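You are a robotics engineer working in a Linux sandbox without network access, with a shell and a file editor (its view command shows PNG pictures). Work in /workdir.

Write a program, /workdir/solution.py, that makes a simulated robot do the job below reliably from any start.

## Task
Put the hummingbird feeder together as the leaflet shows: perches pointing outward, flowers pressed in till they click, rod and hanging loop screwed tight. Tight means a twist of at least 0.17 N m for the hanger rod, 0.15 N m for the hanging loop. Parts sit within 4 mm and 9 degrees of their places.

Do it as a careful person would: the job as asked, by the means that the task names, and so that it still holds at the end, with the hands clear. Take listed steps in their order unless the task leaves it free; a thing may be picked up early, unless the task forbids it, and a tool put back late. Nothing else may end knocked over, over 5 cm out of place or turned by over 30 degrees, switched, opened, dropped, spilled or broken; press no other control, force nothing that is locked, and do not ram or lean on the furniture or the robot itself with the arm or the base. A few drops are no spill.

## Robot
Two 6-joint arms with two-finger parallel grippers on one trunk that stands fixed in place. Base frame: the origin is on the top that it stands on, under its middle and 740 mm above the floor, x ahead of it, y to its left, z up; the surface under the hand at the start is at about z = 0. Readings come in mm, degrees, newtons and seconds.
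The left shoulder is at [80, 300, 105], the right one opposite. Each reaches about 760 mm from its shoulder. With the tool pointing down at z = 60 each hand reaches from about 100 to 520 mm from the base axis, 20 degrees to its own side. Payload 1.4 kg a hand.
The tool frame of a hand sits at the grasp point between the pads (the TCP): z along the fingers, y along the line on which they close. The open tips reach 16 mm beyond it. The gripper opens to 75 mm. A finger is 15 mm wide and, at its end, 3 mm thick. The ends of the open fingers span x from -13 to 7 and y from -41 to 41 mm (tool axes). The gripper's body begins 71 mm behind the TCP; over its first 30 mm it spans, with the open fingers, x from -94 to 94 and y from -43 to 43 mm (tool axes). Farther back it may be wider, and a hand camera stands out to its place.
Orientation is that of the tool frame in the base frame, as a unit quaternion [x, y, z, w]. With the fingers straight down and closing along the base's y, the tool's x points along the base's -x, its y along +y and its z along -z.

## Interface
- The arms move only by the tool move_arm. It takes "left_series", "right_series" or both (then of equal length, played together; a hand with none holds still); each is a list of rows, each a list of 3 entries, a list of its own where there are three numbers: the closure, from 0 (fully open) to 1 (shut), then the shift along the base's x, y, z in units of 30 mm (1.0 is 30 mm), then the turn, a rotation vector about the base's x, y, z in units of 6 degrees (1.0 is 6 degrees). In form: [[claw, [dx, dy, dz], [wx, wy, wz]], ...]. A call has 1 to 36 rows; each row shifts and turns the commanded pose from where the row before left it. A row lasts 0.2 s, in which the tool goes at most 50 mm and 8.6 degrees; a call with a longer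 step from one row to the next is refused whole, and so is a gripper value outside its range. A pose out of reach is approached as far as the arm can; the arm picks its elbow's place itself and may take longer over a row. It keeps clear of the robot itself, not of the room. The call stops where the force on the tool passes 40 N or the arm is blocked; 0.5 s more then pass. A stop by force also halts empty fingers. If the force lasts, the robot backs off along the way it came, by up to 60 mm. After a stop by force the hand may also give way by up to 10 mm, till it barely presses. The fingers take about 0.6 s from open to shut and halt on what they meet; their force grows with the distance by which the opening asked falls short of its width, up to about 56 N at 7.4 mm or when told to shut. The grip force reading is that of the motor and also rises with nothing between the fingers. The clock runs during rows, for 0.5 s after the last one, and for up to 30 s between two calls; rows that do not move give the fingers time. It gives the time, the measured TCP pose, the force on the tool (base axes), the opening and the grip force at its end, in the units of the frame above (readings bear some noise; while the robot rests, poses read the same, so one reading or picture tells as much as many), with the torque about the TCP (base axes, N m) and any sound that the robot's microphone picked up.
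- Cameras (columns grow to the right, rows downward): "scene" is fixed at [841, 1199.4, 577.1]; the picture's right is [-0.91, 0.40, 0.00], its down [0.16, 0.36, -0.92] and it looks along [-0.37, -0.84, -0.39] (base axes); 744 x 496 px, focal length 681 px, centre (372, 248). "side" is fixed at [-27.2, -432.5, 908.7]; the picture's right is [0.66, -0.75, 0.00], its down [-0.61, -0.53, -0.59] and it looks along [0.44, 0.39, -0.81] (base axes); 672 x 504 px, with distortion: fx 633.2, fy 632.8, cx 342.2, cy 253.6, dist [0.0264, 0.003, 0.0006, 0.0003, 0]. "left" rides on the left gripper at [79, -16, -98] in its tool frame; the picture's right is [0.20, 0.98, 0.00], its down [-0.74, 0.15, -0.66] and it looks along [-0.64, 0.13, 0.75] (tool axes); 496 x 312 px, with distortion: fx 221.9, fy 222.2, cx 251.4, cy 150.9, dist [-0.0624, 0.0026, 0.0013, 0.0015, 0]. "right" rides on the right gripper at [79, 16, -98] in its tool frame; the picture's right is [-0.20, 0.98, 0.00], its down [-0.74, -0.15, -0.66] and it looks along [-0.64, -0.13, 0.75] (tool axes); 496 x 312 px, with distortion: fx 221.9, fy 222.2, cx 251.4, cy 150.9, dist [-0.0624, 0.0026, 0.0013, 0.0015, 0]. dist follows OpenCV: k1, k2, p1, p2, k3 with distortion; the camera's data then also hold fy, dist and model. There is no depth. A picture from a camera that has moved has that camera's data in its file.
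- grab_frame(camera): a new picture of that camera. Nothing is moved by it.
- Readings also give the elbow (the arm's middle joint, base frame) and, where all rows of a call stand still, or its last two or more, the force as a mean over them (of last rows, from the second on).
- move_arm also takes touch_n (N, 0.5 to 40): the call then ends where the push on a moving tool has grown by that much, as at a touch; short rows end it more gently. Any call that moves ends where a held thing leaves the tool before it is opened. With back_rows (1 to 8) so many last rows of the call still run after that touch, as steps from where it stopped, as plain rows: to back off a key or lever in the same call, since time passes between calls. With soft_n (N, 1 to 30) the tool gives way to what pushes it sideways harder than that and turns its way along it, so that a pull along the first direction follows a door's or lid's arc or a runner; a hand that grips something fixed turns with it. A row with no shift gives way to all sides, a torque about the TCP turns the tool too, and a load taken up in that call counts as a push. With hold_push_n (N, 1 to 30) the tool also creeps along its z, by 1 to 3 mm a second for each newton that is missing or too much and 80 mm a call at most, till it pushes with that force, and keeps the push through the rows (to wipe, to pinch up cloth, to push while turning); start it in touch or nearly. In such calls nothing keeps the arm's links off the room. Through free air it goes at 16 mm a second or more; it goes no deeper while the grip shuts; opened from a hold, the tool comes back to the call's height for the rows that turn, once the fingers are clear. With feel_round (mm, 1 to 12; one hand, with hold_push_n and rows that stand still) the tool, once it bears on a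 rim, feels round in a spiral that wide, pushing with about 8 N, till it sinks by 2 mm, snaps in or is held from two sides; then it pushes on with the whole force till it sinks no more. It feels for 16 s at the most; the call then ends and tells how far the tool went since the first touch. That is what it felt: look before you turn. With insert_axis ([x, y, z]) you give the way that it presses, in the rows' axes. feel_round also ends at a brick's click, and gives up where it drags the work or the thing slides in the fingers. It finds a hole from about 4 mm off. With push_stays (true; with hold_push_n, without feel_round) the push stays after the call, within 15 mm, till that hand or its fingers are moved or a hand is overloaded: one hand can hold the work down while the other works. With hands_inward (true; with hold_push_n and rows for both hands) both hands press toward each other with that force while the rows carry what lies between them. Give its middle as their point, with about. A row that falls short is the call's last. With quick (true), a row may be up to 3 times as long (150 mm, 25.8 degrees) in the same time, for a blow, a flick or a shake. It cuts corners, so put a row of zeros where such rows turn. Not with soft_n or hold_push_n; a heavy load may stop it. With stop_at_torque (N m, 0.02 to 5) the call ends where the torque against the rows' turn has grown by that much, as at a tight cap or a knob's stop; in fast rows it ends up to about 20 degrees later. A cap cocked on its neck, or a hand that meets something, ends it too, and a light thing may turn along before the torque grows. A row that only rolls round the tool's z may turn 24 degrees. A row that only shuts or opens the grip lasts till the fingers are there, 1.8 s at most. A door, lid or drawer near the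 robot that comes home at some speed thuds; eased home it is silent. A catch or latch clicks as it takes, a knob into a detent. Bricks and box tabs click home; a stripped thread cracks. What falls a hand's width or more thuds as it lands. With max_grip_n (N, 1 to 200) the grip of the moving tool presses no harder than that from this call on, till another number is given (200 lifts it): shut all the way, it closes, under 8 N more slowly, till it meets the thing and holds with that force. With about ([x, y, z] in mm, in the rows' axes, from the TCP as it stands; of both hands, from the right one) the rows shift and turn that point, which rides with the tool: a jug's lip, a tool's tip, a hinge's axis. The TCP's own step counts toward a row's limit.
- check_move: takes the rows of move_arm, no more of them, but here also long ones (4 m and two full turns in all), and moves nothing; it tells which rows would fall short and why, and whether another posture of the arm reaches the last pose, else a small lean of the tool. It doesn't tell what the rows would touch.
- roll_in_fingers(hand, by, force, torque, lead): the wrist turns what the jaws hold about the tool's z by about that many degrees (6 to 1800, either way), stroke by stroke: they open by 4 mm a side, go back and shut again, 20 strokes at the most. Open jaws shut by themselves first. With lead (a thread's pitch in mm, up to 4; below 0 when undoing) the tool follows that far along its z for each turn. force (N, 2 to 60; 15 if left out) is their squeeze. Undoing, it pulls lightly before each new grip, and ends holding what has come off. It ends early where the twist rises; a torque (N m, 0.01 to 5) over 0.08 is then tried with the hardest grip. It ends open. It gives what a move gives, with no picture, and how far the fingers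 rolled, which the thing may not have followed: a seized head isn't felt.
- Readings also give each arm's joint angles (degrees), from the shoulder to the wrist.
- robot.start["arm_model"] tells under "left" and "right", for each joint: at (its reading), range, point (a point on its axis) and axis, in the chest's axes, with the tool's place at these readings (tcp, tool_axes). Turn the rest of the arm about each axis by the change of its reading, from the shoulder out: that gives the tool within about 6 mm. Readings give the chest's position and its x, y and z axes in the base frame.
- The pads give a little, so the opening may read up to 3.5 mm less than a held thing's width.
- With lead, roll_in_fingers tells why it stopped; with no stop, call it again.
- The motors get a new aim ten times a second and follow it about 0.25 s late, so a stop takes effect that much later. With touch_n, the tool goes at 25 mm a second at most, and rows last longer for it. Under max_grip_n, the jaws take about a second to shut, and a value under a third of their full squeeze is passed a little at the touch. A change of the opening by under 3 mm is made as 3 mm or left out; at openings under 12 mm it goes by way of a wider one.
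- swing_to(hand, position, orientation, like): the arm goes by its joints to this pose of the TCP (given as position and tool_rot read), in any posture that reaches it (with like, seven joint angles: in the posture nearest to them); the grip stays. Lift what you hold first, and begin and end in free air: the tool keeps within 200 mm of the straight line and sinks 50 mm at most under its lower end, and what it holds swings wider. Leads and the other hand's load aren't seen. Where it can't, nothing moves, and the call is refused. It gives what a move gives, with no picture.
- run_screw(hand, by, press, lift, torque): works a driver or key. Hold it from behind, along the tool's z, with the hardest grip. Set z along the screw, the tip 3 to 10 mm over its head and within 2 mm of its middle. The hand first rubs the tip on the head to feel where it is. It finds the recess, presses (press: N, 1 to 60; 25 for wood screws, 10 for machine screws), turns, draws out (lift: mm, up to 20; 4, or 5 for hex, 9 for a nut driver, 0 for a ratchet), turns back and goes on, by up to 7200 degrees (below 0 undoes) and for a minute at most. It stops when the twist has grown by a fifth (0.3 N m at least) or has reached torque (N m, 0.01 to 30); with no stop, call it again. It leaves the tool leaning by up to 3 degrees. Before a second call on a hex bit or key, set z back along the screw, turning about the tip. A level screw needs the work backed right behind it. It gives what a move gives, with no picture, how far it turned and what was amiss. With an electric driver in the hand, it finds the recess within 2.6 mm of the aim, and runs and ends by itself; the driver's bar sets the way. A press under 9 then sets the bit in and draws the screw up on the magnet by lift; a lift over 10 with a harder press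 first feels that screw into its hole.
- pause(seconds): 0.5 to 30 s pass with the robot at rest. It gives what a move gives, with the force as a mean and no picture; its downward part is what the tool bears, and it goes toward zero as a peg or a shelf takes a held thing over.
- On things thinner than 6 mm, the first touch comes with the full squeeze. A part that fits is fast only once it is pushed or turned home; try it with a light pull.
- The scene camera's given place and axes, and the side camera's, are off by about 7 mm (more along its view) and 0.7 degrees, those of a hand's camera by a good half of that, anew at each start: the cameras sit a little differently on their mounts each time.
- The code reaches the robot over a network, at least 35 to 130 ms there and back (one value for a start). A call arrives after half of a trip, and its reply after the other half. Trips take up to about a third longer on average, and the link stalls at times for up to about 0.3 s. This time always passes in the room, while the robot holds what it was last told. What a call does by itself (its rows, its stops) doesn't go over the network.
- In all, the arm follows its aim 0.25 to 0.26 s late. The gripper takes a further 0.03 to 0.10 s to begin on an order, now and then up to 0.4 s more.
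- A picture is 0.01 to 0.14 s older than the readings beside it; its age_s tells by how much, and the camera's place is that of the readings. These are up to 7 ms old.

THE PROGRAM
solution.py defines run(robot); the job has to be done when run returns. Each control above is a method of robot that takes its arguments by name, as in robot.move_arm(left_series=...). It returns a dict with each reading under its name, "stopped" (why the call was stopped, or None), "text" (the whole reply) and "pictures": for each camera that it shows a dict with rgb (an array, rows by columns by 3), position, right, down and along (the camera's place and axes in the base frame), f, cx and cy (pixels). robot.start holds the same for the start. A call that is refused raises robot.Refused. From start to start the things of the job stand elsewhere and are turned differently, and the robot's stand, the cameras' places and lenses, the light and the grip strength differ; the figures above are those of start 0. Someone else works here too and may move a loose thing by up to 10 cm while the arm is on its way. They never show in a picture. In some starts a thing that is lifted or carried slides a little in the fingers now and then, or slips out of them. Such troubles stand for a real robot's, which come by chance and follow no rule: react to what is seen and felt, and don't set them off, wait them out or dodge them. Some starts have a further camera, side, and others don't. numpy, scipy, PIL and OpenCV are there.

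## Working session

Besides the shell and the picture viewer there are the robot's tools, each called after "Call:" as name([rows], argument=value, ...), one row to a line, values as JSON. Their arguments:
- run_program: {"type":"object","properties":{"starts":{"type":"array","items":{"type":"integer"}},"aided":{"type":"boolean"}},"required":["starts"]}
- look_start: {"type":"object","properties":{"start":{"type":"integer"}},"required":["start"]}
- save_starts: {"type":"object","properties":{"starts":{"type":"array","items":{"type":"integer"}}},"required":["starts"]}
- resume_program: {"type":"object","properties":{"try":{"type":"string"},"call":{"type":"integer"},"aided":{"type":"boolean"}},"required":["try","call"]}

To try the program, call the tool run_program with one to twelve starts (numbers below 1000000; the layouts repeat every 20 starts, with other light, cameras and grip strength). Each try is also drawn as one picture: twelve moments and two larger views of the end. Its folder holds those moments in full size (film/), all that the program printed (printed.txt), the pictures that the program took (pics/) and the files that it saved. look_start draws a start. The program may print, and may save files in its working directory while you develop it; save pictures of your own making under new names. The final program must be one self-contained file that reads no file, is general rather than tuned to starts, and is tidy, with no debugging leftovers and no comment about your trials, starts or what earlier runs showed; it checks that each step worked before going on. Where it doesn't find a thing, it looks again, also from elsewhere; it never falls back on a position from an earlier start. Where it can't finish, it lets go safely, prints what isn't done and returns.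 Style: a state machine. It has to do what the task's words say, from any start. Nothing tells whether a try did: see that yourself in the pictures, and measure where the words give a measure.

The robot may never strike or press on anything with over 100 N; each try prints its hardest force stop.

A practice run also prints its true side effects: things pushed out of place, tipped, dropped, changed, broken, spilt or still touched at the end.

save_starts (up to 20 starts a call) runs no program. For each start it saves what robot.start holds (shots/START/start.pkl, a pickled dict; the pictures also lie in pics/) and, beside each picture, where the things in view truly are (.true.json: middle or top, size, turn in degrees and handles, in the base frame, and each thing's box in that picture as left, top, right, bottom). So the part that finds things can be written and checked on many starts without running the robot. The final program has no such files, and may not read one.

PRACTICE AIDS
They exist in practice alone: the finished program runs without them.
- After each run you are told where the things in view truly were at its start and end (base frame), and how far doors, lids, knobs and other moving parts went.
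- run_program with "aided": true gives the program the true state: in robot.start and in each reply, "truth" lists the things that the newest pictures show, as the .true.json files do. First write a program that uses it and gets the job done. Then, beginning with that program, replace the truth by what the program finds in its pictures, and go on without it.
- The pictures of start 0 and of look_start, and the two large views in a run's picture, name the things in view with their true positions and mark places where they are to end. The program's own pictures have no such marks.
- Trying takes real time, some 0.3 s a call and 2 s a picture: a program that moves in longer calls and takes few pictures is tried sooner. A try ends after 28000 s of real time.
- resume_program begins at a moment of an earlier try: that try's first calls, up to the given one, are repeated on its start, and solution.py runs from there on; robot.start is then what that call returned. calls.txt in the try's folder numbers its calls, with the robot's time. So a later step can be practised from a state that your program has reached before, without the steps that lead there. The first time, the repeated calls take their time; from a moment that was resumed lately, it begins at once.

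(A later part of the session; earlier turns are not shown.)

```bash
cd /workdir && awk '/plan cover/{f=1} f' runs/036_start6/log.txt | head -125 | cut -c1-150
```

```text
  plan cover [ 297. -328.    9.] [0.   0.01 1.  ] right mount w 33.5 cost 0.9 tilts 7 7 to [238. -31.  34.]
approach call 250 t 584
   grip 75 -> 75.0 g 0.1
    fit cover v[253] s 0.72 seen 573 d [ 0.3  0.5  0.6 -0.5 -0.   0.2]
grasp call 253 t 592
   grip 46 -> 46.0 g 0.1
   line err [-0.6 -0.2  0.3] F [-0.  -0.5  1.1] 
    fit cover v[256, 253] s 0.70 seen 1284 d [ 0.2 -0.4  0.3 -0.2 -0.1  0.1]
   line err [0.5 0.5 0. ] F [ 0.1 -0.2  1.1] 
   grip 0 -> 33.2 g 41.1
   line err [-0.7  0.5 -1.8] F [ 0.3 -0.6 -2.2] 
    fit cover v[260] s 0.73 seen 829 d [ 0.6  0.1 -0.3  0.  -0.2  0.3]
line_up call 260 t 602
    fit asm v[262] s 0.97 seen 277 d [-0.8 -0.4 -0.1 -0.  -0.3  0.1]
    fit cover v[262] s 0.73 seen 804 d [ 0.  -0.3 -0.   0.2  0.2  0.2]
   rel [ 0.9 -1.2 50.3] [0.2 0.5 0.2] miss [-0.4 -4.4]
enter call 262 t 607
   hover miss [-0.1  0.6] n 267  h 36.7
    fit asm v[268] s 0.88 seen 420 d [-0.  -0.5 -0.   0.6  0.   0.4]
    fit cover v[268] s 0.72 seen 818 d [-0.1 -0.   0.1  0.  -0.1 -0.1]
   rel [ 2.1  3.5 36.8] [ 1.8 -2.7 -0.4] miss [-0.2  1.1]
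   hover miss [0.2 0.1] n 271  h 35.9
    fit asm v[272] s 0.86 seen 443 d [ 0.4 -0.3 -0.2  0.2 -0.1  0.3]
    fit cover v[272] s 0.73 seen 812 d [ 0.  -0.  -0.   0.1  0.  -0.2]
   rel [ 1.9  2.8 36. ] [ 2.2 -2.6 -0.1] miss [-0.2  0.4]
   nod to 44.6 at 51.8 F [-1.8 -2.2  4. ]  h 17.7
   stir (4, 6) F [-1.7 -3.6  2.8]  h 17.8
   stir (7, 6) F [-0.9 -2.9  2.6]  h 17.8
  TROUBLE the cover did not go in
recover call 275 t 640
   press 0 F [-0.7  1.  -1.1] 
   press 0 F [ 0.  -0.6 -0.4] 
line_up call 280 t 648
    fit asm v[282] s 0.91 seen 315 d [-0.7  1.7  0.2 -1.  -0.  -1. ]
    fit cover v[282] s 0.73 seen 811 d [ 0.1  0.1  0.1 -0.2  0.3  0.1]
   rel [ 0.4 -1.1 52.4] [0.8 0.1 1.2] miss [-1.  -4.3]
enter call 282 t 649
   hover miss [0.3 0.1] n 283  h 37.6
    fit asm v[284] s 0.85 seen 409 d [ 0.6 -1.3  0.1  0.9  0.1  0.6]
    fit cover v[284] s 0.74 seen 818 d [-0.1 -0.1  0.   0.1 -0.3  0.1]
   rel [ 2.   3.9 37.5] [ 1.3 -2.8 -0.4] miss [-0.4  1.4]
   hover miss [ 0.5 -0.3] n 287  h 37.3
    fit asm v[288] s 0.90 seen 410 d [-0.1  1.2 -0.1 -0.8 -0.2 -0.3]
    fit cover v[288] s 0.73 seen 805 d [ 0.1  0.  -0.1 -0.1  0.1  0.1]
   rel [ 2.1  0.3 37.2] [ 3.  -3.   0.7] miss [ 0.6 -1.5]
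   hover miss [0.2 0.2] n 289  h 35.9
    fit asm v[290] s 0.88 seen 412 d [-0.1 -1.3  0.   0.7  0.2  0.3]
    fit cover v[290] s 0.71 seen 818 d [-0.1 -0.   0.1  0.  -0.1 -0.4]
   rel [ 2.5  3.6 36. ] [ 1.4 -2.6 -0.7] miss [0.2 1.4]
   nod to 44.8 at 52.1 F [-1.3 -2.8  3.9]  h 17.7
   stir (4, 6) F [-1.5 -3.1  2.6]  h 17.8
   stir (7, 6) F [-1.3 -3.2  2. ]  h 17.8
  TROUBLE the cover did not go in
recover call 293 t 675
   press 0 F [-0.  -0.3 -0.2] 
   press 0 F [ 0.4 -0.1 -0.5] 
line_up call 298 t 683
    fit asm v[300] s 0.93 seen 261 d [-0.3  0.8  0.  -0.7  0.3 -0.5]
    fit cover v[300] s 0.69 seen 785 d [-0.   0.  -2.8  0.2 -0.1 -2.5]
    fit cover v[300] s 0.68 seen 791 d [ 0.9  0.9 -1.7  0.5 -0.6 -2.2]
    fit cover v[300] s 0.45 seen 751 d [ 2.9  2.   0.2 -5.4  8.3 -6. ]
    fit cover v[300] s 0.35 seen 750 d [ 0.9  3.9 -1.9  5.6 -7.9 -0.1]
    fit cover v[300] s 0.07 seen 851 d [-2.1 -0.9 -0.2  2.   0.  -2.4]
    fit cover v[300] s 0.05 seen 726 d [ 2.3  0.4 -0.5  2.4  0.   1.1]
   rel [-1.6  0.7 47.1] [ 0.7 -0.4 -2.1] miss [-3. -3.]
enter call 300 t 685
   hover miss [-0.1  0. ] n 302  h 35.7
    fit asm v[303] s 0.86 seen 427 d [ 0.7 -0.7 -0.1  0.9 -0.5  0.8]
    fit cover v[303] s 0.70 seen 780 d [-0.1 -0.1  0.   0.1 -0.2 -0.1]
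   rel [ 1.4  3.2 35.7] [ 1.4 -2.3 -0.7] miss [-0.8  0.6]
   hover miss [-0.3 -0.4] n 308  h 36.8
    fit asm v[309] s 0.92 seen 396 d [-0.5  0.2  0.1 -0.2  0.2 -0.3]
    fit cover v[309] s 0.69 seen 780 d [-0.   0.   0.1 -0.  -0.   0.1]
    fit cover v[309] s 0.70 seen 781 d [ 0.5 -0.1  0.5 -0.  -0.3  0. ]
    fit cover v[309] s 0.47 seen 783 d [ 1.5 -0.4  1.4 -5.2  8.4 -5.4]
    fit cover v[309] s 0.74 seen 780 d [ -0.6   1.9  -1.1   8.6 -11.4  -0.1]
    fit cover v[309] s 0.07 seen 816 d [ 1.9  0.9 -3.   0.2  1.6 -2.8]
    fit cover v[309] s 0.06 seen 726 d [ 4.1  1.6 -2.1  0.2 -3.8 -0.6]
   rel [ 2.1  1.8 36.7] [ 2.5 -3.   0.3] miss [ 0.3 -0.5]
   nod to 44.8 at 51.7 F [-1.  -2.1  4.6]  h 17.3
   stir (4, 6) F [-1.8 -3.1  2.1]  h 17.3
   stir (7, 6) F [-0.8 -3.   2. ]  h 17.4
  TROUBLE the cover did not go in
recover call 312 t 715
   press 0 F [-0.3  0.2  0. ] 
   press 0 F [-0.3 -0.5 -1. ] 
line_up call 317 t 723
    fit asm v[319] s 0.90 seen 278 d [-0.2  1.4  0.4 -0.6 -0.1 -0.6]
    fit cover v[319] s 0.69 seen 774 d [ 0.1  0.  -0.  -0.   0.   0.4]
    fit cover v[319] s 0.69 seen 780 d [ 0.6 -0.1  0.4 -0.  -0.2  0.3]
    fit cover v[319] s 0.35 seen 781 d [ 0.9 -0.9  1.3 -5.5  6.9 -6.2]
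    fit cover v[319] s 0.39 seen 706 d [ 0.4 -0.3  1.2 -1.5 -4.9 -4.8]
    fit cover v[319] s 0.10 seen 759 d [ 1.5  1.7 -1.4 -5.   6.8 -0.4]
    fit cover v[319] s 0.04 seen 744 d [ 2.4  1.7 -2.3  1.3 -2.4 -1. ]
   rel [-0.8 -0.8 50.6] [ 0.6 -0.1  1.2] miss [-2.2 -4.5]
enter call 319 t 724
   hover miss [0.  0.4] n 322  h 36.1
    fit asm v[323] s 0.89 seen 449 d [ 0.4 -1.5 -0.6  0.8  0.1  0.8]
    fit cover v[323] s 0.71 seen 781 d [-0.1 -0.   0.1  0.  -0.1 -0.1]
   rel [ 2.   4.3 36.7] [ 1.6 -2.8 -0.6] miss [-0.5  1.8]
   hover miss [0.1 0. ] n 326  h 37.9
    fit asm v[327] s 0.78 seen 417 d [ 0.1  1.   0.4 -0.7 -0.3 -0.6]
    fit cover v[327] s 0.69 seen 774 d [ 0.  -0.1  0.   0.1  0.1 -0.2]
    fit cover v[327] s 0.70 seen 774 d [ 0.6 -0.2  0.4  0.1 -0.2  0.2]
    fit cover v[327] s 0.60 seen 768 d [ 2.6  0.3  2.1 -5.8  9.9 -7.2]
    fit cover v[327] s 0.71 seen 789 d [ -0.5   1.8  -1.1   8.5 -11.2  -2. ]
    fit cover v[327] s 0.11 seen 771 d [ 1.8  1.5 -2.5 -5.6  6.7 -0.5]
    fit cover v[327] s 0.05 seen 746 d [ 3.7  2.7 -3.2  4.7 -3.   2.4]
   rel [ 1.9  1.  37.5] [ 3.4 -2.4 -1.1] miss [ 0.1 -0.9]
   hover miss [0.3 0.3] n 328  h 36.2
    fit asm v[329] s 0.95 seen 409 d [-0.1 -1.2 -0.2  0.8  0.1  0.6]
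    fit cover v[329] s 0.71 seen 782 d [-0.2 -0.   0.1 -0.1 -0.4  2. ]
   rel [ 2.7  3.8 36.4] [ 1.4 -2.9  1.4] miss [0.2 1.5]
   nod to 44.8 at 51.6 F [-1.5 -2.9  4.6]  h 17.3
   stir (4, 6) F [-1.1 -2.9  1.8]  h 17.4
   stir (7, 6) F [-0.8 -3.1  2.2]  h 17.3
  TROUBLE the cover did not go in
recover call 332 t 755
   press 0 F [-0.4  0.5  0.4] 
   press 0 F [1.  0.5 0.9] 
line_up call 337 t 763
lay_down call 337 t 763
    fit cover v[339] s 0.70 seen 785 d [ 0.2  0.1 -0.  -0.1  0.1 -0. ]
   line err [0.5 1.  0.3] F [-0.2  0.5  0.5] 
   nod to 0.0 at 0.9 F [-1.8  0.1  1.7] 
```

View /workdir/runs/036_start6/m1.png

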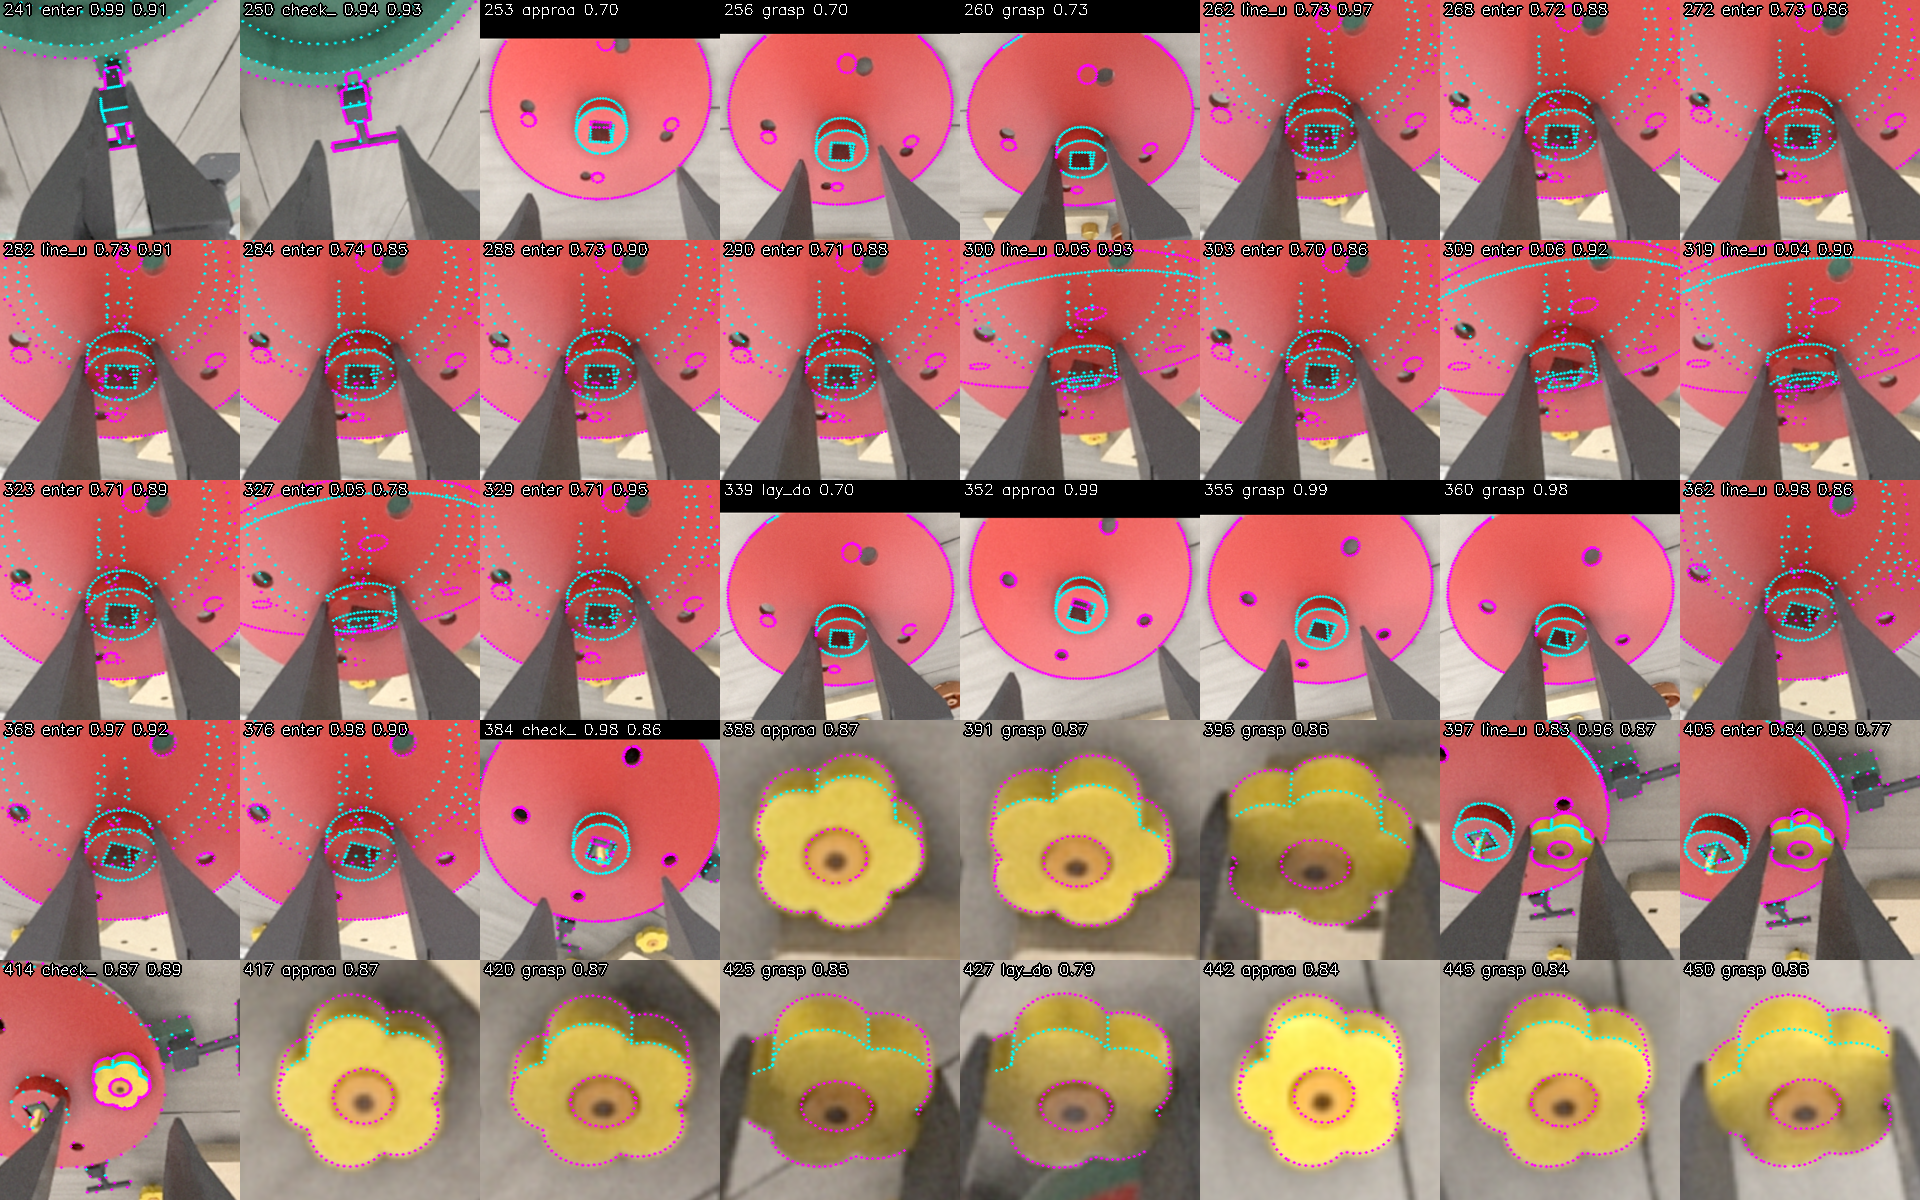

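```bash
cd /workdir && awk '/plan flower/{f=1} f' runs/036_start6/log.txt | grep -v "^    fit\|line err\|   grip" | head -120 | cut -c1-150
```

```text
  plan flower [311.  86.  10.] [ 0.01 -0.01  1.  ] left mount w 30 cost 1.6 tilts 8 7 to [224.  17.  28.]
approach call 384 t 862
grasp call 388 t 877
line_up call 395 t 887
   rel [-0.3 -1.2 26.7] [ 0.1  0.8 -0.2] miss [-1.   1.1]
enter call 397 t 891
   hover miss [-0.  -0.1] n 404  h 15.3
   rel [ 0.7 -0.1 15.3] [-0.  -0.2 -0.3] miss [0.5 0.7]
   nod to 33.1 at 33.6 F [-1.2  1.5  0.2]  h 5.5
push_home call 406 t 909
   press 3 F [-0.4  0.8  1.4]  h 1.4
   press 8 F [-0.4 -0.1  4.8]  h 1.5
  heard snap
   press 14 F [-0.9  0.9 12.2]  h 0.5
   press 0 F [-1.   2.2  1.6] 
check_part call 413 t 922
  truth [224.0, 17.0, 40.0] -56.0 0 mine [222.8  17.5  38.8]
choose_part call 414 t 922
  plan flower [401.  48.  10.] [-0.01 -0.03  1.  ] left mount w 30 cost 1.8 tilts 9 7 to [189. -45.  28.]
approach call 414 t 922
grasp call 417 t 930
   nod to 14.3 at 15.5 F [-0.8  0.6  0.9] 
line_up call 425 t 943
lay_down call 425 t 943
   nod to 0.0 at 0.9 F [-0.7  1.1  1.8] 
  truth [145.0, 51.0, 11.0] -85.0 0 mine [144.5  51.2  11.4]
search call 431 t 958
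take_stock call 438 t 975
  stock [] leads []
choose_part call 438 t 975
  plan flower [144.  51.   9.] [ 0.01 -0.02  1.  ] right mount w 30 cost 1.6 tilts 7 7 to [189. -45.  28.]
approach call 438 t 975
grasp call 442 t 992
   nod to 15.1 at 16.5 F [-0.2 -1.   0.9] 
line_up call 450 t 1004
   rel [ 0.6  0.2 29.8] [ 0.7 -2.2  0.1] miss [-0.9 -2.6]
enter call 452 t 1008
   hover miss [0.2 0.1] n 455  h 15.7
   rel [ 0.5 -0.2 16.6] [ 0.9 -1.3  0.5] miss [ 0.2 -0.7]
   nod to 34.2 at 34.5 F [-0.4 -1.4  0.2]  h 5.3
push_home call 457 t 1017
   press 3 F [0.2 0.3 2.4]  h 2.4
  heard snap
   press 8 F [-0.7 -0.7  6.2]  h 2.0
   press 0 F [-0.4 -0.6  0.8] 
check_part call 463 t 1028
  truth [189.0, -46.0, 40.0] -82.0 0 mine [189.6 -45.9  39.8]
choose_part call 464 t 1028
  plan flower [498. 302.  10.] [ 0.04 -0.05  1.  ] left mount w 30 cost 1.9 tilts 17 15 to [286. -18.  29.]
approach call 464 t 1028
grasp call 468 t 1042
line_up call 475 t 1052
  heard thud
  STOP stopped in row 8 (left hand): the held thing left the tool; the commanded pose is now the measured one
  TROUBLE the left arm was stopped: stopped in row 8 (left hand): the held thing left the tool; the commanded pose is now the measured one
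recover call 476 t 1055
   press 0 F [ 0.7 -0.2  0.3] 
   press 0 F [ 1.1 -0.2  0.2] 
   press 0 F [-1.  -0.5  1.4] 
search call 482 t 1064
take_stock call 488 t 1074
  stock [] leads []
choose_part call 488 t 1074
  plan flower [485.   3.  10.] [0.03 0.03 1.  ] left mount w 30 cost 2.7 tilts 13 14 to [286. -18.  29.]
approach call 488 t 1074
choose_part call 491 t 1081
  plan flower [485.   4.  10.] [-0.07  0.17  0.98] right mount w 30 cost 2.3 tilts 17 7 to [252. -80.  29.]
approach call 491 t 1081
choose_part call 495 t 1095
  plan flower [486.   4.  11.] [ 0.06 -0.05  1.  ] left mount w 30 cost 2.5 tilts 18 14 to [286. -18.  29.]
approach call 495 t 1095
choose_part call 499 t 1109
  plan flower [484.   2.  12.] [-0.03  0.09  1.  ] right mount w 30 cost 3.0 tilts 19 14 to [252. -80.  29.]
approach call 499 t 1109
choose_part call 503 t 1123
  plan flower [485.   4.  13.] [ 0.06 -0.06  1.  ] left mount w 30 cost 2.5 tilts 14 14 to [286. -18.  29.]
approach call 503 t 1123
grasp call 508 t 1140
line_up call 515 t 1151
lay_down call 515 t 1151
   nod to 0.0 at -1.1 F [-1.6 -0.4 -0.2] 
  truth [359.0, 375.0, 11.0] 103.0 0 mine [358.2 375.7   9.4]
search call 521 t 1167
take_stock call 527 t 1179
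  stock [] leads []
choose_part call 527 t 1179
  plan flower [359. 376.   9.] [0.02 0.01 1.  ] left mount w 30 cost 1.7 tilts 8 7 to [286. -18.  29.]
approach call 527 t 1179
grasp call 530 t 1188
line_up call 537 t 1199
lay_down call 537 t 1199
   nod to 0.0 at 0.7 F [-0.3  0.4  1.8] 
  truth [144.0, 57.0, 11.0] 12.0 0 mine [143.4  57.2  11.2]
search call 543 t 1215
take_stock call 550 t 1232
  stock [] leads []
choose_part call 550 t 1232
  plan flower [144.  58.  10.] [0.02 0.02 1.  ] right mount w 30 cost 1.6 tilts 8 7 to [252. -80.  29.]
approach call 550 t 1232
grasp call 555 t 1252
line_up call 562 t 1262
   rel [ 1.3 -3.1 28.8] [ 1.5 -1.  -0.9] miss [ 0.2 -5.2]
enter call 564 t 1266
   hover miss [-0.6  0.3] n 570  h 16.2
   rel [ 0.5  1.6 15.5] [ 1.4 -0.5  0.1] miss [-0.5  1.1]
   hover miss [-0.1 -0.2] n 574  h 15.8
   rel [ 0.7  0.2 15.4] [ 1.  -0.5 -0.1] miss [ 0.1 -0.2]
   nod to 34.3 at 33.4 F [-0.7 -1.3 -0.2]  h 3.9
push_home call 576 t 1289
   press 3 F [1.3 1.2 4.4]  h 1.9
  heard snap
   press 8 F [ 0.5 -0.   6.3]  h 0.6
   press 0 F [0.2 0.1 0.3] 
check_part call 582 t 1300
  truth [251.0, -80.0, 40.0] 16.0 0 mine [251.2 -79.9  39.7]
choose_part call 583 t 1300
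  plan flower [559. 341.  10.] [-0. -0. -1.] left lay w 8 cost 40.6 tilts 37 46 to [367. 381.  19.]
approach call 583 t 1300
grasp call 587 t 1315
   nod to 14.9 at 16.7 F [-1.9 -0.8  0.7] 
```

```bash
cd /workdir && awk '/plan rod/{f=1} f' runs/036_start6/log.txt | awk '/plan moat/{exit} 1' | grep -v "^    fit asm" | cut -c1-130 | awk 'NR<75 || NR>125'; awk '/plan moat/{f=1} f' runs/036_start6/log.txt | head -60 | cut -c1-130
```

```text
  plan rod [ 468. -311.   67.] [0.   0.01 1.  ] right mount w 5.5 cost 1.7 tilts 22 22 to [237. -31.  61.]
approach call 680 t 1520
   grip 75 -> 75.0 g 0.1
    fit rod v[683] s 0.92 seen 188 d [ 1.5 -0.2 -0.5 -0.3 -0.2 -2.8]
grasp call 683 t 1526
   grip 18 -> 17.7 g 0.0
   line err [-0.   1.2 -0.1] F [ 3.4 -0.4  1.1] 
    fit rod v[686, 683] s 0.93 seen 478 d [ 1.6  0.1 -1.3 -0.   0.2 -1.9]
   line err [ 0.2 -0.2  0.3] F [-0.1 -0.3  1. ] 
  STOP stopped in row 2 (right hand): the held thing left the tool; the commanded pose is now the measured one
  TROUBLE the right arm was stopped: stopped in row 2 (right hand): the held thing left the tool; the commanded pose is now the me
recover call 688 t 1534
   press 0 F [-0.9  0.7  0.6] 
   press 0 F [-1.1  0.  -0.5] 
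   grip 12 -> 12.0 g 0.1
choose_part call 694 t 1544
  plan rod [ 470. -310.   64.] [-0.01  0.    1.  ] right mount w 5.5 cost 1.7 tilts 22 22 to [237. -31.  61.]
approach call 694 t 1544
   grip 75 -> 75.0 g 0.0
    fit rod v[697] s 0.88 seen 207 d [-1.1 -0.   1.2  0.1 -0.2 -0.3]
grasp call 697 t 1547
   grip 18 -> 17.3 g 0.0
   line err [1.1 0.2 0.6] F [3.4 0.  1.3] 
    fit rod v[700, 697] s 0.85 seen 522 d [-0.7 -0.1  0.3 -0.3 -0.3 -2.1]
   line err [-0.1  0.2 -0.2] F [ 3.8 -0.5  0.6] 
   grip 0 -> 4.8 g 50.5
   line err [-1.7  0.5 -2.7] F [-3.7  0.1 -2.6] 
    fit rod v[704] s 0.96 seen 248 d [ 0.8 -0.3 -1.3 -0.1  0.2  0.5]
line_up call 704 t 1558
    fit rod v[706] s 0.81 seen 247 d [-0.1 -0.2  0.2  0.  -0.1  1.4]
   rel [-4.9  0.7 22.9] [-0.5  0.4  1.6] miss [-5.2 -2.1]
enter call 706 t 1563
   hover miss [0.3 0.1] n 709  h 10.7
    fit rod v[710] s 0.74 seen 253 d [-0.4 -0.2  0.5  0.1 -0.1 -0. ]
   rel [ 0.4 -0.4 11.5] [ 0.3 -0.3 -0.1] miss [ 0.3 -0.8]
   nod to 60.9 at 61.0 F [-1.2 -1.6 -0.6]  h 0.7
push_home call 711 t 1572
   line err [-0.4  0.2  0.8] F [-0.1 -0.1  0.9]  h 0.8
   press 3 F [ 0.6 -1.3  1. ]  h 1.1
   press 0 F [ 0.9 -0.6 -1.4] 
   grip 30 -> 29.8 g 0.1
   line err [ 0.3 -0.5  0.4] F [-1.7 -1.9 -2. ] 
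check_part call 716 t 1581
    fit rod v[717] s 0.67 seen 309 d [-0.6 -0.1  1.2  0.6 -1.1  2.6]
  truth [237.0, -31.0, 113.0] -40.0 0 mine [236.9 -31.4 114.3]
take_thread call 717 t 1581
   grip 40 -> 39.7 g 0.2
   line err [-0.2  1.4  0.8] F [-0.4  0.1  1.4] 
screw call 722 t 1597
   grip 0 -> 23.4 g 36.1
   swing to -250 at -249 F [-0.8 -3.  -0.8] Mz 0.07 z 73.3
   grip 40 -> 40.3 g 0.0
   swing to -175 at -175 F [ 0.   2.4 -0.2] Mz -0.02 z 73.7
  truth [237.0, -31.0, 113.0] -115.0 0 mine [238.3 -31.3 114.2]
screw call 727 t 1608
   grip 0 -> 23.0 g 36.4
   swing to -250 at -249 F [-1.2 -3.6  0.1] Mz 0.07 z 73.7
   grip 40 -> 40.1 g 0.1
   swing to -175 at -175 F [-0.2  2.5  0.5] Mz -0.06 z 74.3
  truth [237.0, -31.0, 113.0] 170.0 0 mine [238.1 -31.2 113.3]
screw call 732 t 1619
   grip 0 -> 23.0 g 35.6
   swing to -250 at -249 F [-1.  -3.1  0.4] Mz 0.04 z 74.4
   grip 40 -> 40.1 g 0.1
   swing to -175 at -175 F [0.  2.6 0.9] Mz -0.04 z 73.8
  truth [238.0, -31.0, 113.0] 97.0 0 mine [237.8 -31.1 113.6]
screw call 737 t 1631
   grip 0 -> 23.4 g 36.1
   swing to -250 at -250 F [-1.5 -3.7 -0. ] Mz 0.06 z 73.5
   grip 40 -> 40.3 g 0.1
   swing to -175 at -175 F [-0.   2.3  0.5] Mz -0.04 z 72.6
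  truth [238.0, -31.0, 112.0] 22.0 0 mine [238.2 -31.2 113.1]
screw call 742 t 1644
   grip 0 -> 23.0 g 35.8
  truth [238.0, -31.0, 111.0] 74.0 0 mine [237.9 -31.1 111.3]
screw call 787 t 1750
   grip 0 -> 23.0 g 36.3
   swing to -250 at -249 F [-0.7 -2.7 -0.1] Mz 0.06 z 73.8
   grip 40 -> 39.9 g 0.1
   swing to -175 at -175 F [0.1 2.3 0.2] Mz -0.02 z 74.5
  truth [238.0, -31.0, 110.0] 0.0 0 mine [238.  -30.9 112. ]
screw call 792 t 1762
   grip 0 -> 23.0 g 35.8
   swing to -250 at -249 F [-0.9 -2.4  0.1] Mz 0.07 z 74.2
   grip 40 -> 40.1 g 0.1
   swing to -175 at -175 F [0.2 2.5 0.2] Mz -0.05 z 74.3
  truth [238.0, -31.0, 110.0] -75.0 0 mine [237.8 -31.  111. ]
screw call 797 t 1775
   grip 0 -> 23.0 g 36.0
   swing to -250 at -249 F [-1.  -2.8  0.1] Mz 0.06 z 74.7
   grip 40 -> 39.9 g 0.1
   swing to -175 at -175 F [-0.2  2.4  0.3] Mz -0.01 z 73.7
  truth [238.0, -31.0, 110.0] -149.0 0 mine [238.  -30.9 111.1]
screw call 802 t 1786
   grip 0 -> 23.0 g 36.2
   swing to -250 at -250 F [-1.8 -3.2  0.4] Mz 0.03 z 73.3
   grip 40 -> 39.9 g 0.1
   swing to -175 at -175 F [-0.1  2.5  0.8] Mz -0.03 z 74.9
  truth [238.0, -31.0, 110.0] 137.0 0 mine [238.3 -30.6 110.7]
screw call 807 t 1798
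   grip 0 -> 23.2 g 36.4
   swing to -250 at -249 F [-1.  -2.2  0. ] Mz 0.07 z 73.8
   grip 40 -> 40.1 g 0.0
   swing to -175 at -175 F [-0.1  2.1  0.1] Mz -0.07 z 73.0
  truth [238.0, -31.0, 110.0] 62.0 0 mine [238.3 -30.7 110.6]
screw call 812 t 1809
   grip 0 -> 22.8 g 35.4
   swing to -250 at -249 F [-1.4 -2.3 -0.2] Mz 0.04 z 73.0
   grip 40 -> 39.7 g 0.0
   swing to -175 at -175 F [0.2 2.1 0.6] Mz -0.03 z 74.1
  truth [238.0, -31.0, 109.0] -12.0 0 mine [237.9 -30.1 109.9]
screw call 817 t 1821
   grip 0 -> 22.8 g 36.4
   swing to -250 at -249 F [-1.2 -2.6  0.1] Mz 0.05 z 73.1
   grip 40 -> 39.7 g 0.0
   swing to -175 at -175 F [0.3 2.4 0.4] Mz -0.06 z 72.4
  truth [238.0, -31.0, 109.0] -85.0 0 mine [238.1 -31.  110. ]
screw call 822 t 1833
   grip 0 -> 23.2 g 35.9
   swing to -250 at -249 F [-0.5 -2.5 -0.2] Mz 0.03 z 72.4
   grip 40 -> 40.1 g 0.0
   swing to -175 at -175 F [-0.3  2.3  0.4] Mz -0.02 z 74.2
  truth [238.0, -31.0, 109.0] -159.0 0 mine [238.4 -30.6 109.5]
screw call 827 t 1844
   grip 0 -> 22.8 g 36.1
   swing to -250 at -249 F [-0.3 -2.2  0.6] Mz 0.08 z 74.2
   grip 40 -> 39.7 g 0.1
   swing to -175 at -175 F [-0.1  2.4  0.6] Mz -0.07 z 73.5
  truth [238.0, -31.0, 109.0] 126.0 0 mine [238.1 -30.4 109.2]
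screw call 832 t 1857
   grip 0 -> 22.8 g 35.7
   swing to -250 at -249 F [-1.1 -1.9 -0.2] Mz 0.07 z 73.7
   grip 40 -> 39.7 g 0.2
   swing to -175 at -175 F [-0.1  2.5  0.4] Mz -0.03 z 73.0
  truth [238.0, -31.0, 109.0] 52.0 0 mine [238.  -30.  109.6]
screw call 837 t 1868
   grip 0 -> 23.2 g 36.1
   swing to -250 at -249 F [-1.2 -2.5 -0.1] Mz 0.07 z 72.9
   grip 40 -> 40.1 g 0.1
   swing to -175 at -175 F [0.  2.4 0.4] Mz -0.04 z 74.9
  truth [238.0, -31.0, 108.0] -22.0 0 mine [238.  -30.3 109. ]
screw call 842 t 1880
   grip 0 -> 22.8 g 36.6
   swing to -250 at -249 F [-1.2 -1.8  0.9] Mz 0.07 z 74.8
   grip 40 -> 39.7 g 0.1
   swing to -175 at -175 F [-0.   2.2  0.6] Mz 0.00 z 74.0
  truth [238.0, -30.0, 108.0] -97.0 0 mine [238.  -30.5 108.9]
screw call 847 t 1891
   grip 0 -> 22.8 g 35.5
   swing to -250 at -249 F [-0.1 -2.   0. ] Mz 0.04 z 73.8
   grip 40 -> 39.7 g 0.0
   swing to -175 at -175 F [-0.1  2.3  0.5] Mz -0.04 z 73.8
  truth [238.0, -30.0, 108.0] -171.0 0 mine [237.5 -30.5 108.7]
screw call 852 t 1903
   grip 0 -> 23.2 g 34.8
   swing to -250 at -249 F [-0.7 -2.   0.2] Mz 0.06 z 74.1
   grip 40 -> 40.1 g 0.0
   swing to -175 at -175 F [0.1 2.3 0.5] Mz -0.04 z 73.6
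  truth [238.0, -30.0, 108.0] 116.0 0 mine [238.2 -30.4 108.4]
screw call 857 t 1914
   grip 0 -> 23.0 g 35.9
   swing to -250 at -250 F [-1.1 -2.9  0.3] Mz 0.09 z 73.7
   grip 40 -> 39.9 g 0.1
   swing to -175 at -175 F [0.  2.6 0.6] Mz 0.00 z 73.3
  truth [238.0, -30.0, 108.0] 42.0 0 mine [238.4 -30.3 108.1]
screw call 862 t 1926
   grip 0 -> 23.0 g 35.5
   swing to -250 at -249 F [-0.9 -1.9  0.1] Mz 0.06 z 73.4
   grip 40 -> 39.9 g 0.1
   swing to -175 at -175 F [-0.1  2.4  1. ] Mz -0.02 z 74.2
  truth [238.0, -30.0, 107.0] -34.0 0 mine [238.4 -30.5 108.3]
screw call 867 t 1939
   grip 0 -> 23.0 g 36.3
  STOP stopped in row 3 (right hand): the torque grew by the amount asked; the commanded pose is now the measured one
   grip 40 -> 39.9 g 0.0
  truth [238.0, -30.0, 107.0] -37.0 0 mine [238.1 -30.1 108.5]
tighten call 871 t 1944
   swing to -173 at -174 F [0.5 1.7 0.8] Mz -0.03 z 72.4
   swing to -181 at -181 F [ 0.4 -2.2 -0.3] Mz 0.04 z 71.7
   grip 0 -> 23.0 g 51.8
   swing to -185 at -184 F [-0.1 -2.8  8.1] Mz 0.22 z 72.8
   swing to -189 at -188 F [-0.3 -3.2  8.2] Mz 0.22 z 72.7
   swing to -193 at -192 F [-0.4 -3.5  8.4] Mz 0.19 z 72.6
   swing to -197 at -196 F [-0.3 -3.6  8.5] Mz 0.37 z 72.4
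   press 0 F [-0.5 -2.8 -0.1] 
   grip 40 -> 39.7 g 0.0
  truth [238.0, -30.0, 107.0] -47.0 0 mine [238.1 -30.1 108.5]
choose_part call 881 t 1959
  plan moat [ 501. -251.   10.] [ 0.01 -0.02  1.  ] right mount w 49.4 cost 1.6 tilts 22 22 to [238. -30. 130.]
approach call 881 t 1959
   grip 75 -> 74.9 g 0.1
    fit moat v[885] s 0.86 seen 231 d [-0.   0.4  0.3  1.6 -0.4 -1.3]
grasp call 885 t 1969
   grip 61 -> 61.8 g 0.0
   line err [-1.2 -1.8 -0.6] F [-0.1  0.1  1.4] 
    fit moat v[888, 885] s 0.81 seen 478 d [ 0.5 -0.2 -0.1  0.2 -0.4 -1.6]
   line err [ 0.7 -0.8 -0.9] F [-0.2  0.   1.3] 
   grip 0 -> 49.0 g 30.6
   line err [-1.4 -1.8 -4.4] F [-0.1 -0.2 -2. ] 
    fit moat v[892] s 0.86 seen 252 d [-0.7 -0.3  0.2 -1.5  2.6 -1.5]
line_up call 892 t 1981
    fit asm v[894] s 0.76 seen 960 d [ 0.4 -0.1 -1.3 -0.2  0.2 -0. ]
    fit moat v[894] s 0.30 seen 319 d [ 0.2  0.2 -5.4 -8.4  5.5 -3.9]
    fit moat v[894] s 0.94 seen 241 d [ 3.5  1.4 -1.8  1.  -2.1  0.3]
    fit moat v[894] s 0.94 seen 243 d [  2.1   0.6  -4.8 -11.1   9.   -0.9]
    fit moat v[894] s 0.48 seen 293 d [ 2.4  1.1 -2.3  1.9 -2.7 -5.3]
    fit moat v[894] s 0.30 seen 242 d [ 3.4  3.9 -4.7  2.8 -3.9  0.2]
    fit moat v[894] s 0.28 seen 305 d [ 5.5  3.8 -1.8  2.8 -1.   0.4]
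   rel [ 0.6  1.6 40.8] [-1.1  0.2  0.9] miss [1.8 3. ]
enter call 894 t 1986
   hover miss [-0.3 -0.2] n 897  h 34.7
    fit asm v[898] s 0.76 seen 1006 d [-1.6 -0.2  0.6 -0.1  0.1 -0.5]
    fit moat v[898] s 0.94 seen 257 d [-0.   0.  -0.1 -0.2 -0.2  2.4]
   rel [ 0.6 -0.6 34. ] [ 0.5 -0.8  3.3] miss [ 1.1 -0.2]
   hover miss [0.  0.1] n 899  h 33.4
    fit asm v[900] s 0.78 seen 958 d [ 0.8  0.5 -0.5  0.  -0.1  0.5]
    fit moat v[900] s 0.92 seen 255 d [-0.2 -0.2  0.3 -0.1 -0.1  0.4]
   rel [-1.3 -0.8 34.3] [ 0.3 -0.3  0.2] miss [-0.8 -0.5]
   hover miss [ 0.4 -0.2] n 903  h 34.9
    fit asm v[904] s 0.77 seen 879 d [0.2 0.2 0.  0.  0.1 0. ]
    fit moat v[904] s 0.95 seen 254 d [ 0.2  0.  -0.1 -0.5 -0.2 -0.3]
   rel [-0.2 -0.9 34.8] [ 0.1 -0.8 -0. ] miss [ 0.4 -0.4]
   nod to 152.9 at 161.4 F [-2.1 -4.   4.8]  h 33.0
   stir (4, 6) F [-1.8 -2.6  1.1]  h 33.2
   stir (7, 6) F [-1.5 -2.9  0.8]  h 33.0
  TROUBLE the moat did not go in
recover call 907 t 2017
   press 0 F [ 0.6 -0.8  1.2] 
   press 0 F [0.4 0.  0.6] 
line_up call 912 t 2025
    fit asm v[914] s 0.78 seen 846 d [-0.4 -0.9  0.5 -0.   0.1 -0.4]
    fit moat v[914] s 0.96 seen 273 d [-0.6 -0.5  0.3 -2.2  2.  -2.8]
   rel [ 2.5 -0.9 47.3] [-2.3  2.4 -2.9] miss [5.  1.7]
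enter call 914 t 2027
   hover miss [0.3 0.3] n 921  h 34.4
    fit asm v[922] s 0.82 seen 885 d [ 0.2  0.5 -0.4 -0.1 -0.3  0.3]
    fit moat v[922] s 0.95 seen 264 d [ 0.3  0.1 -0.2 -0.   0.4 -1.2]
   rel [ 0.2 -0.6 34.6] [ 0.4  0.3 -1.7] miss [ 0.6 -0.1]
   nod to 153.0 at 161.3 F [-2.2 -3.2  3.5]  h 32.9
   stir (4, 6) F [-1.6 -2.3  0.1]  h 33.0
   stir (7, 6) F [-1.3 -2.8 -0. ]  h 32.8
  TROUBLE the moat did not go in
recover call 925 t 2057
   press 0 F [-0.   0.4 -0.4] 
   press 0 F [-0.9 -0.8 -1.5] 
line_up call 930 t 2065
    fit asm v[932] s 0.84 seen 779 d [ 0.3 -0.  -0.5 -0.1  0.2 -0.1]
    fit moat v[932] s 0.95 seen 299 d [-0.6 -0.6  0.4 -2.3  2.1  3. ]
```

```bash
cd /workdir && ls && ls src && wc -l src/*.py
```

```text
pics
runs
shots
solution.py
src
start0
tmp
__pycache__
e0.py
e1.py
e2.py
e3.py
e4.py
kin0.py
p00_head.py
p10_mesh.py
p15_parts.py
p20_view.py
p30_body.py
p40_arm.py
p50_world.py
p60_calib.py
p70_find.py
p75_feeder.py
p80_plan.py
p90_job.py
    19 src/e0.py
    43 src/e1.py
    55 src/e2.py
    39 src/e3.py
    43 src/e4.py
    89 src/kin0.py
   112 src/p00_head.py
    98 src/p10_mesh.py
    45 src/p15_parts.py
   314 src/p20_view.py
   126 src/p30_body.py
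   210 src/p40_arm.py
   212 src/p50_world.py
   141 src/p60_calib.py
   245 src/p70_find.py
    93 src/p75_feeder.py
   226 src/p80_plan.py
   532 src/p90_job.py
  2642 total
```

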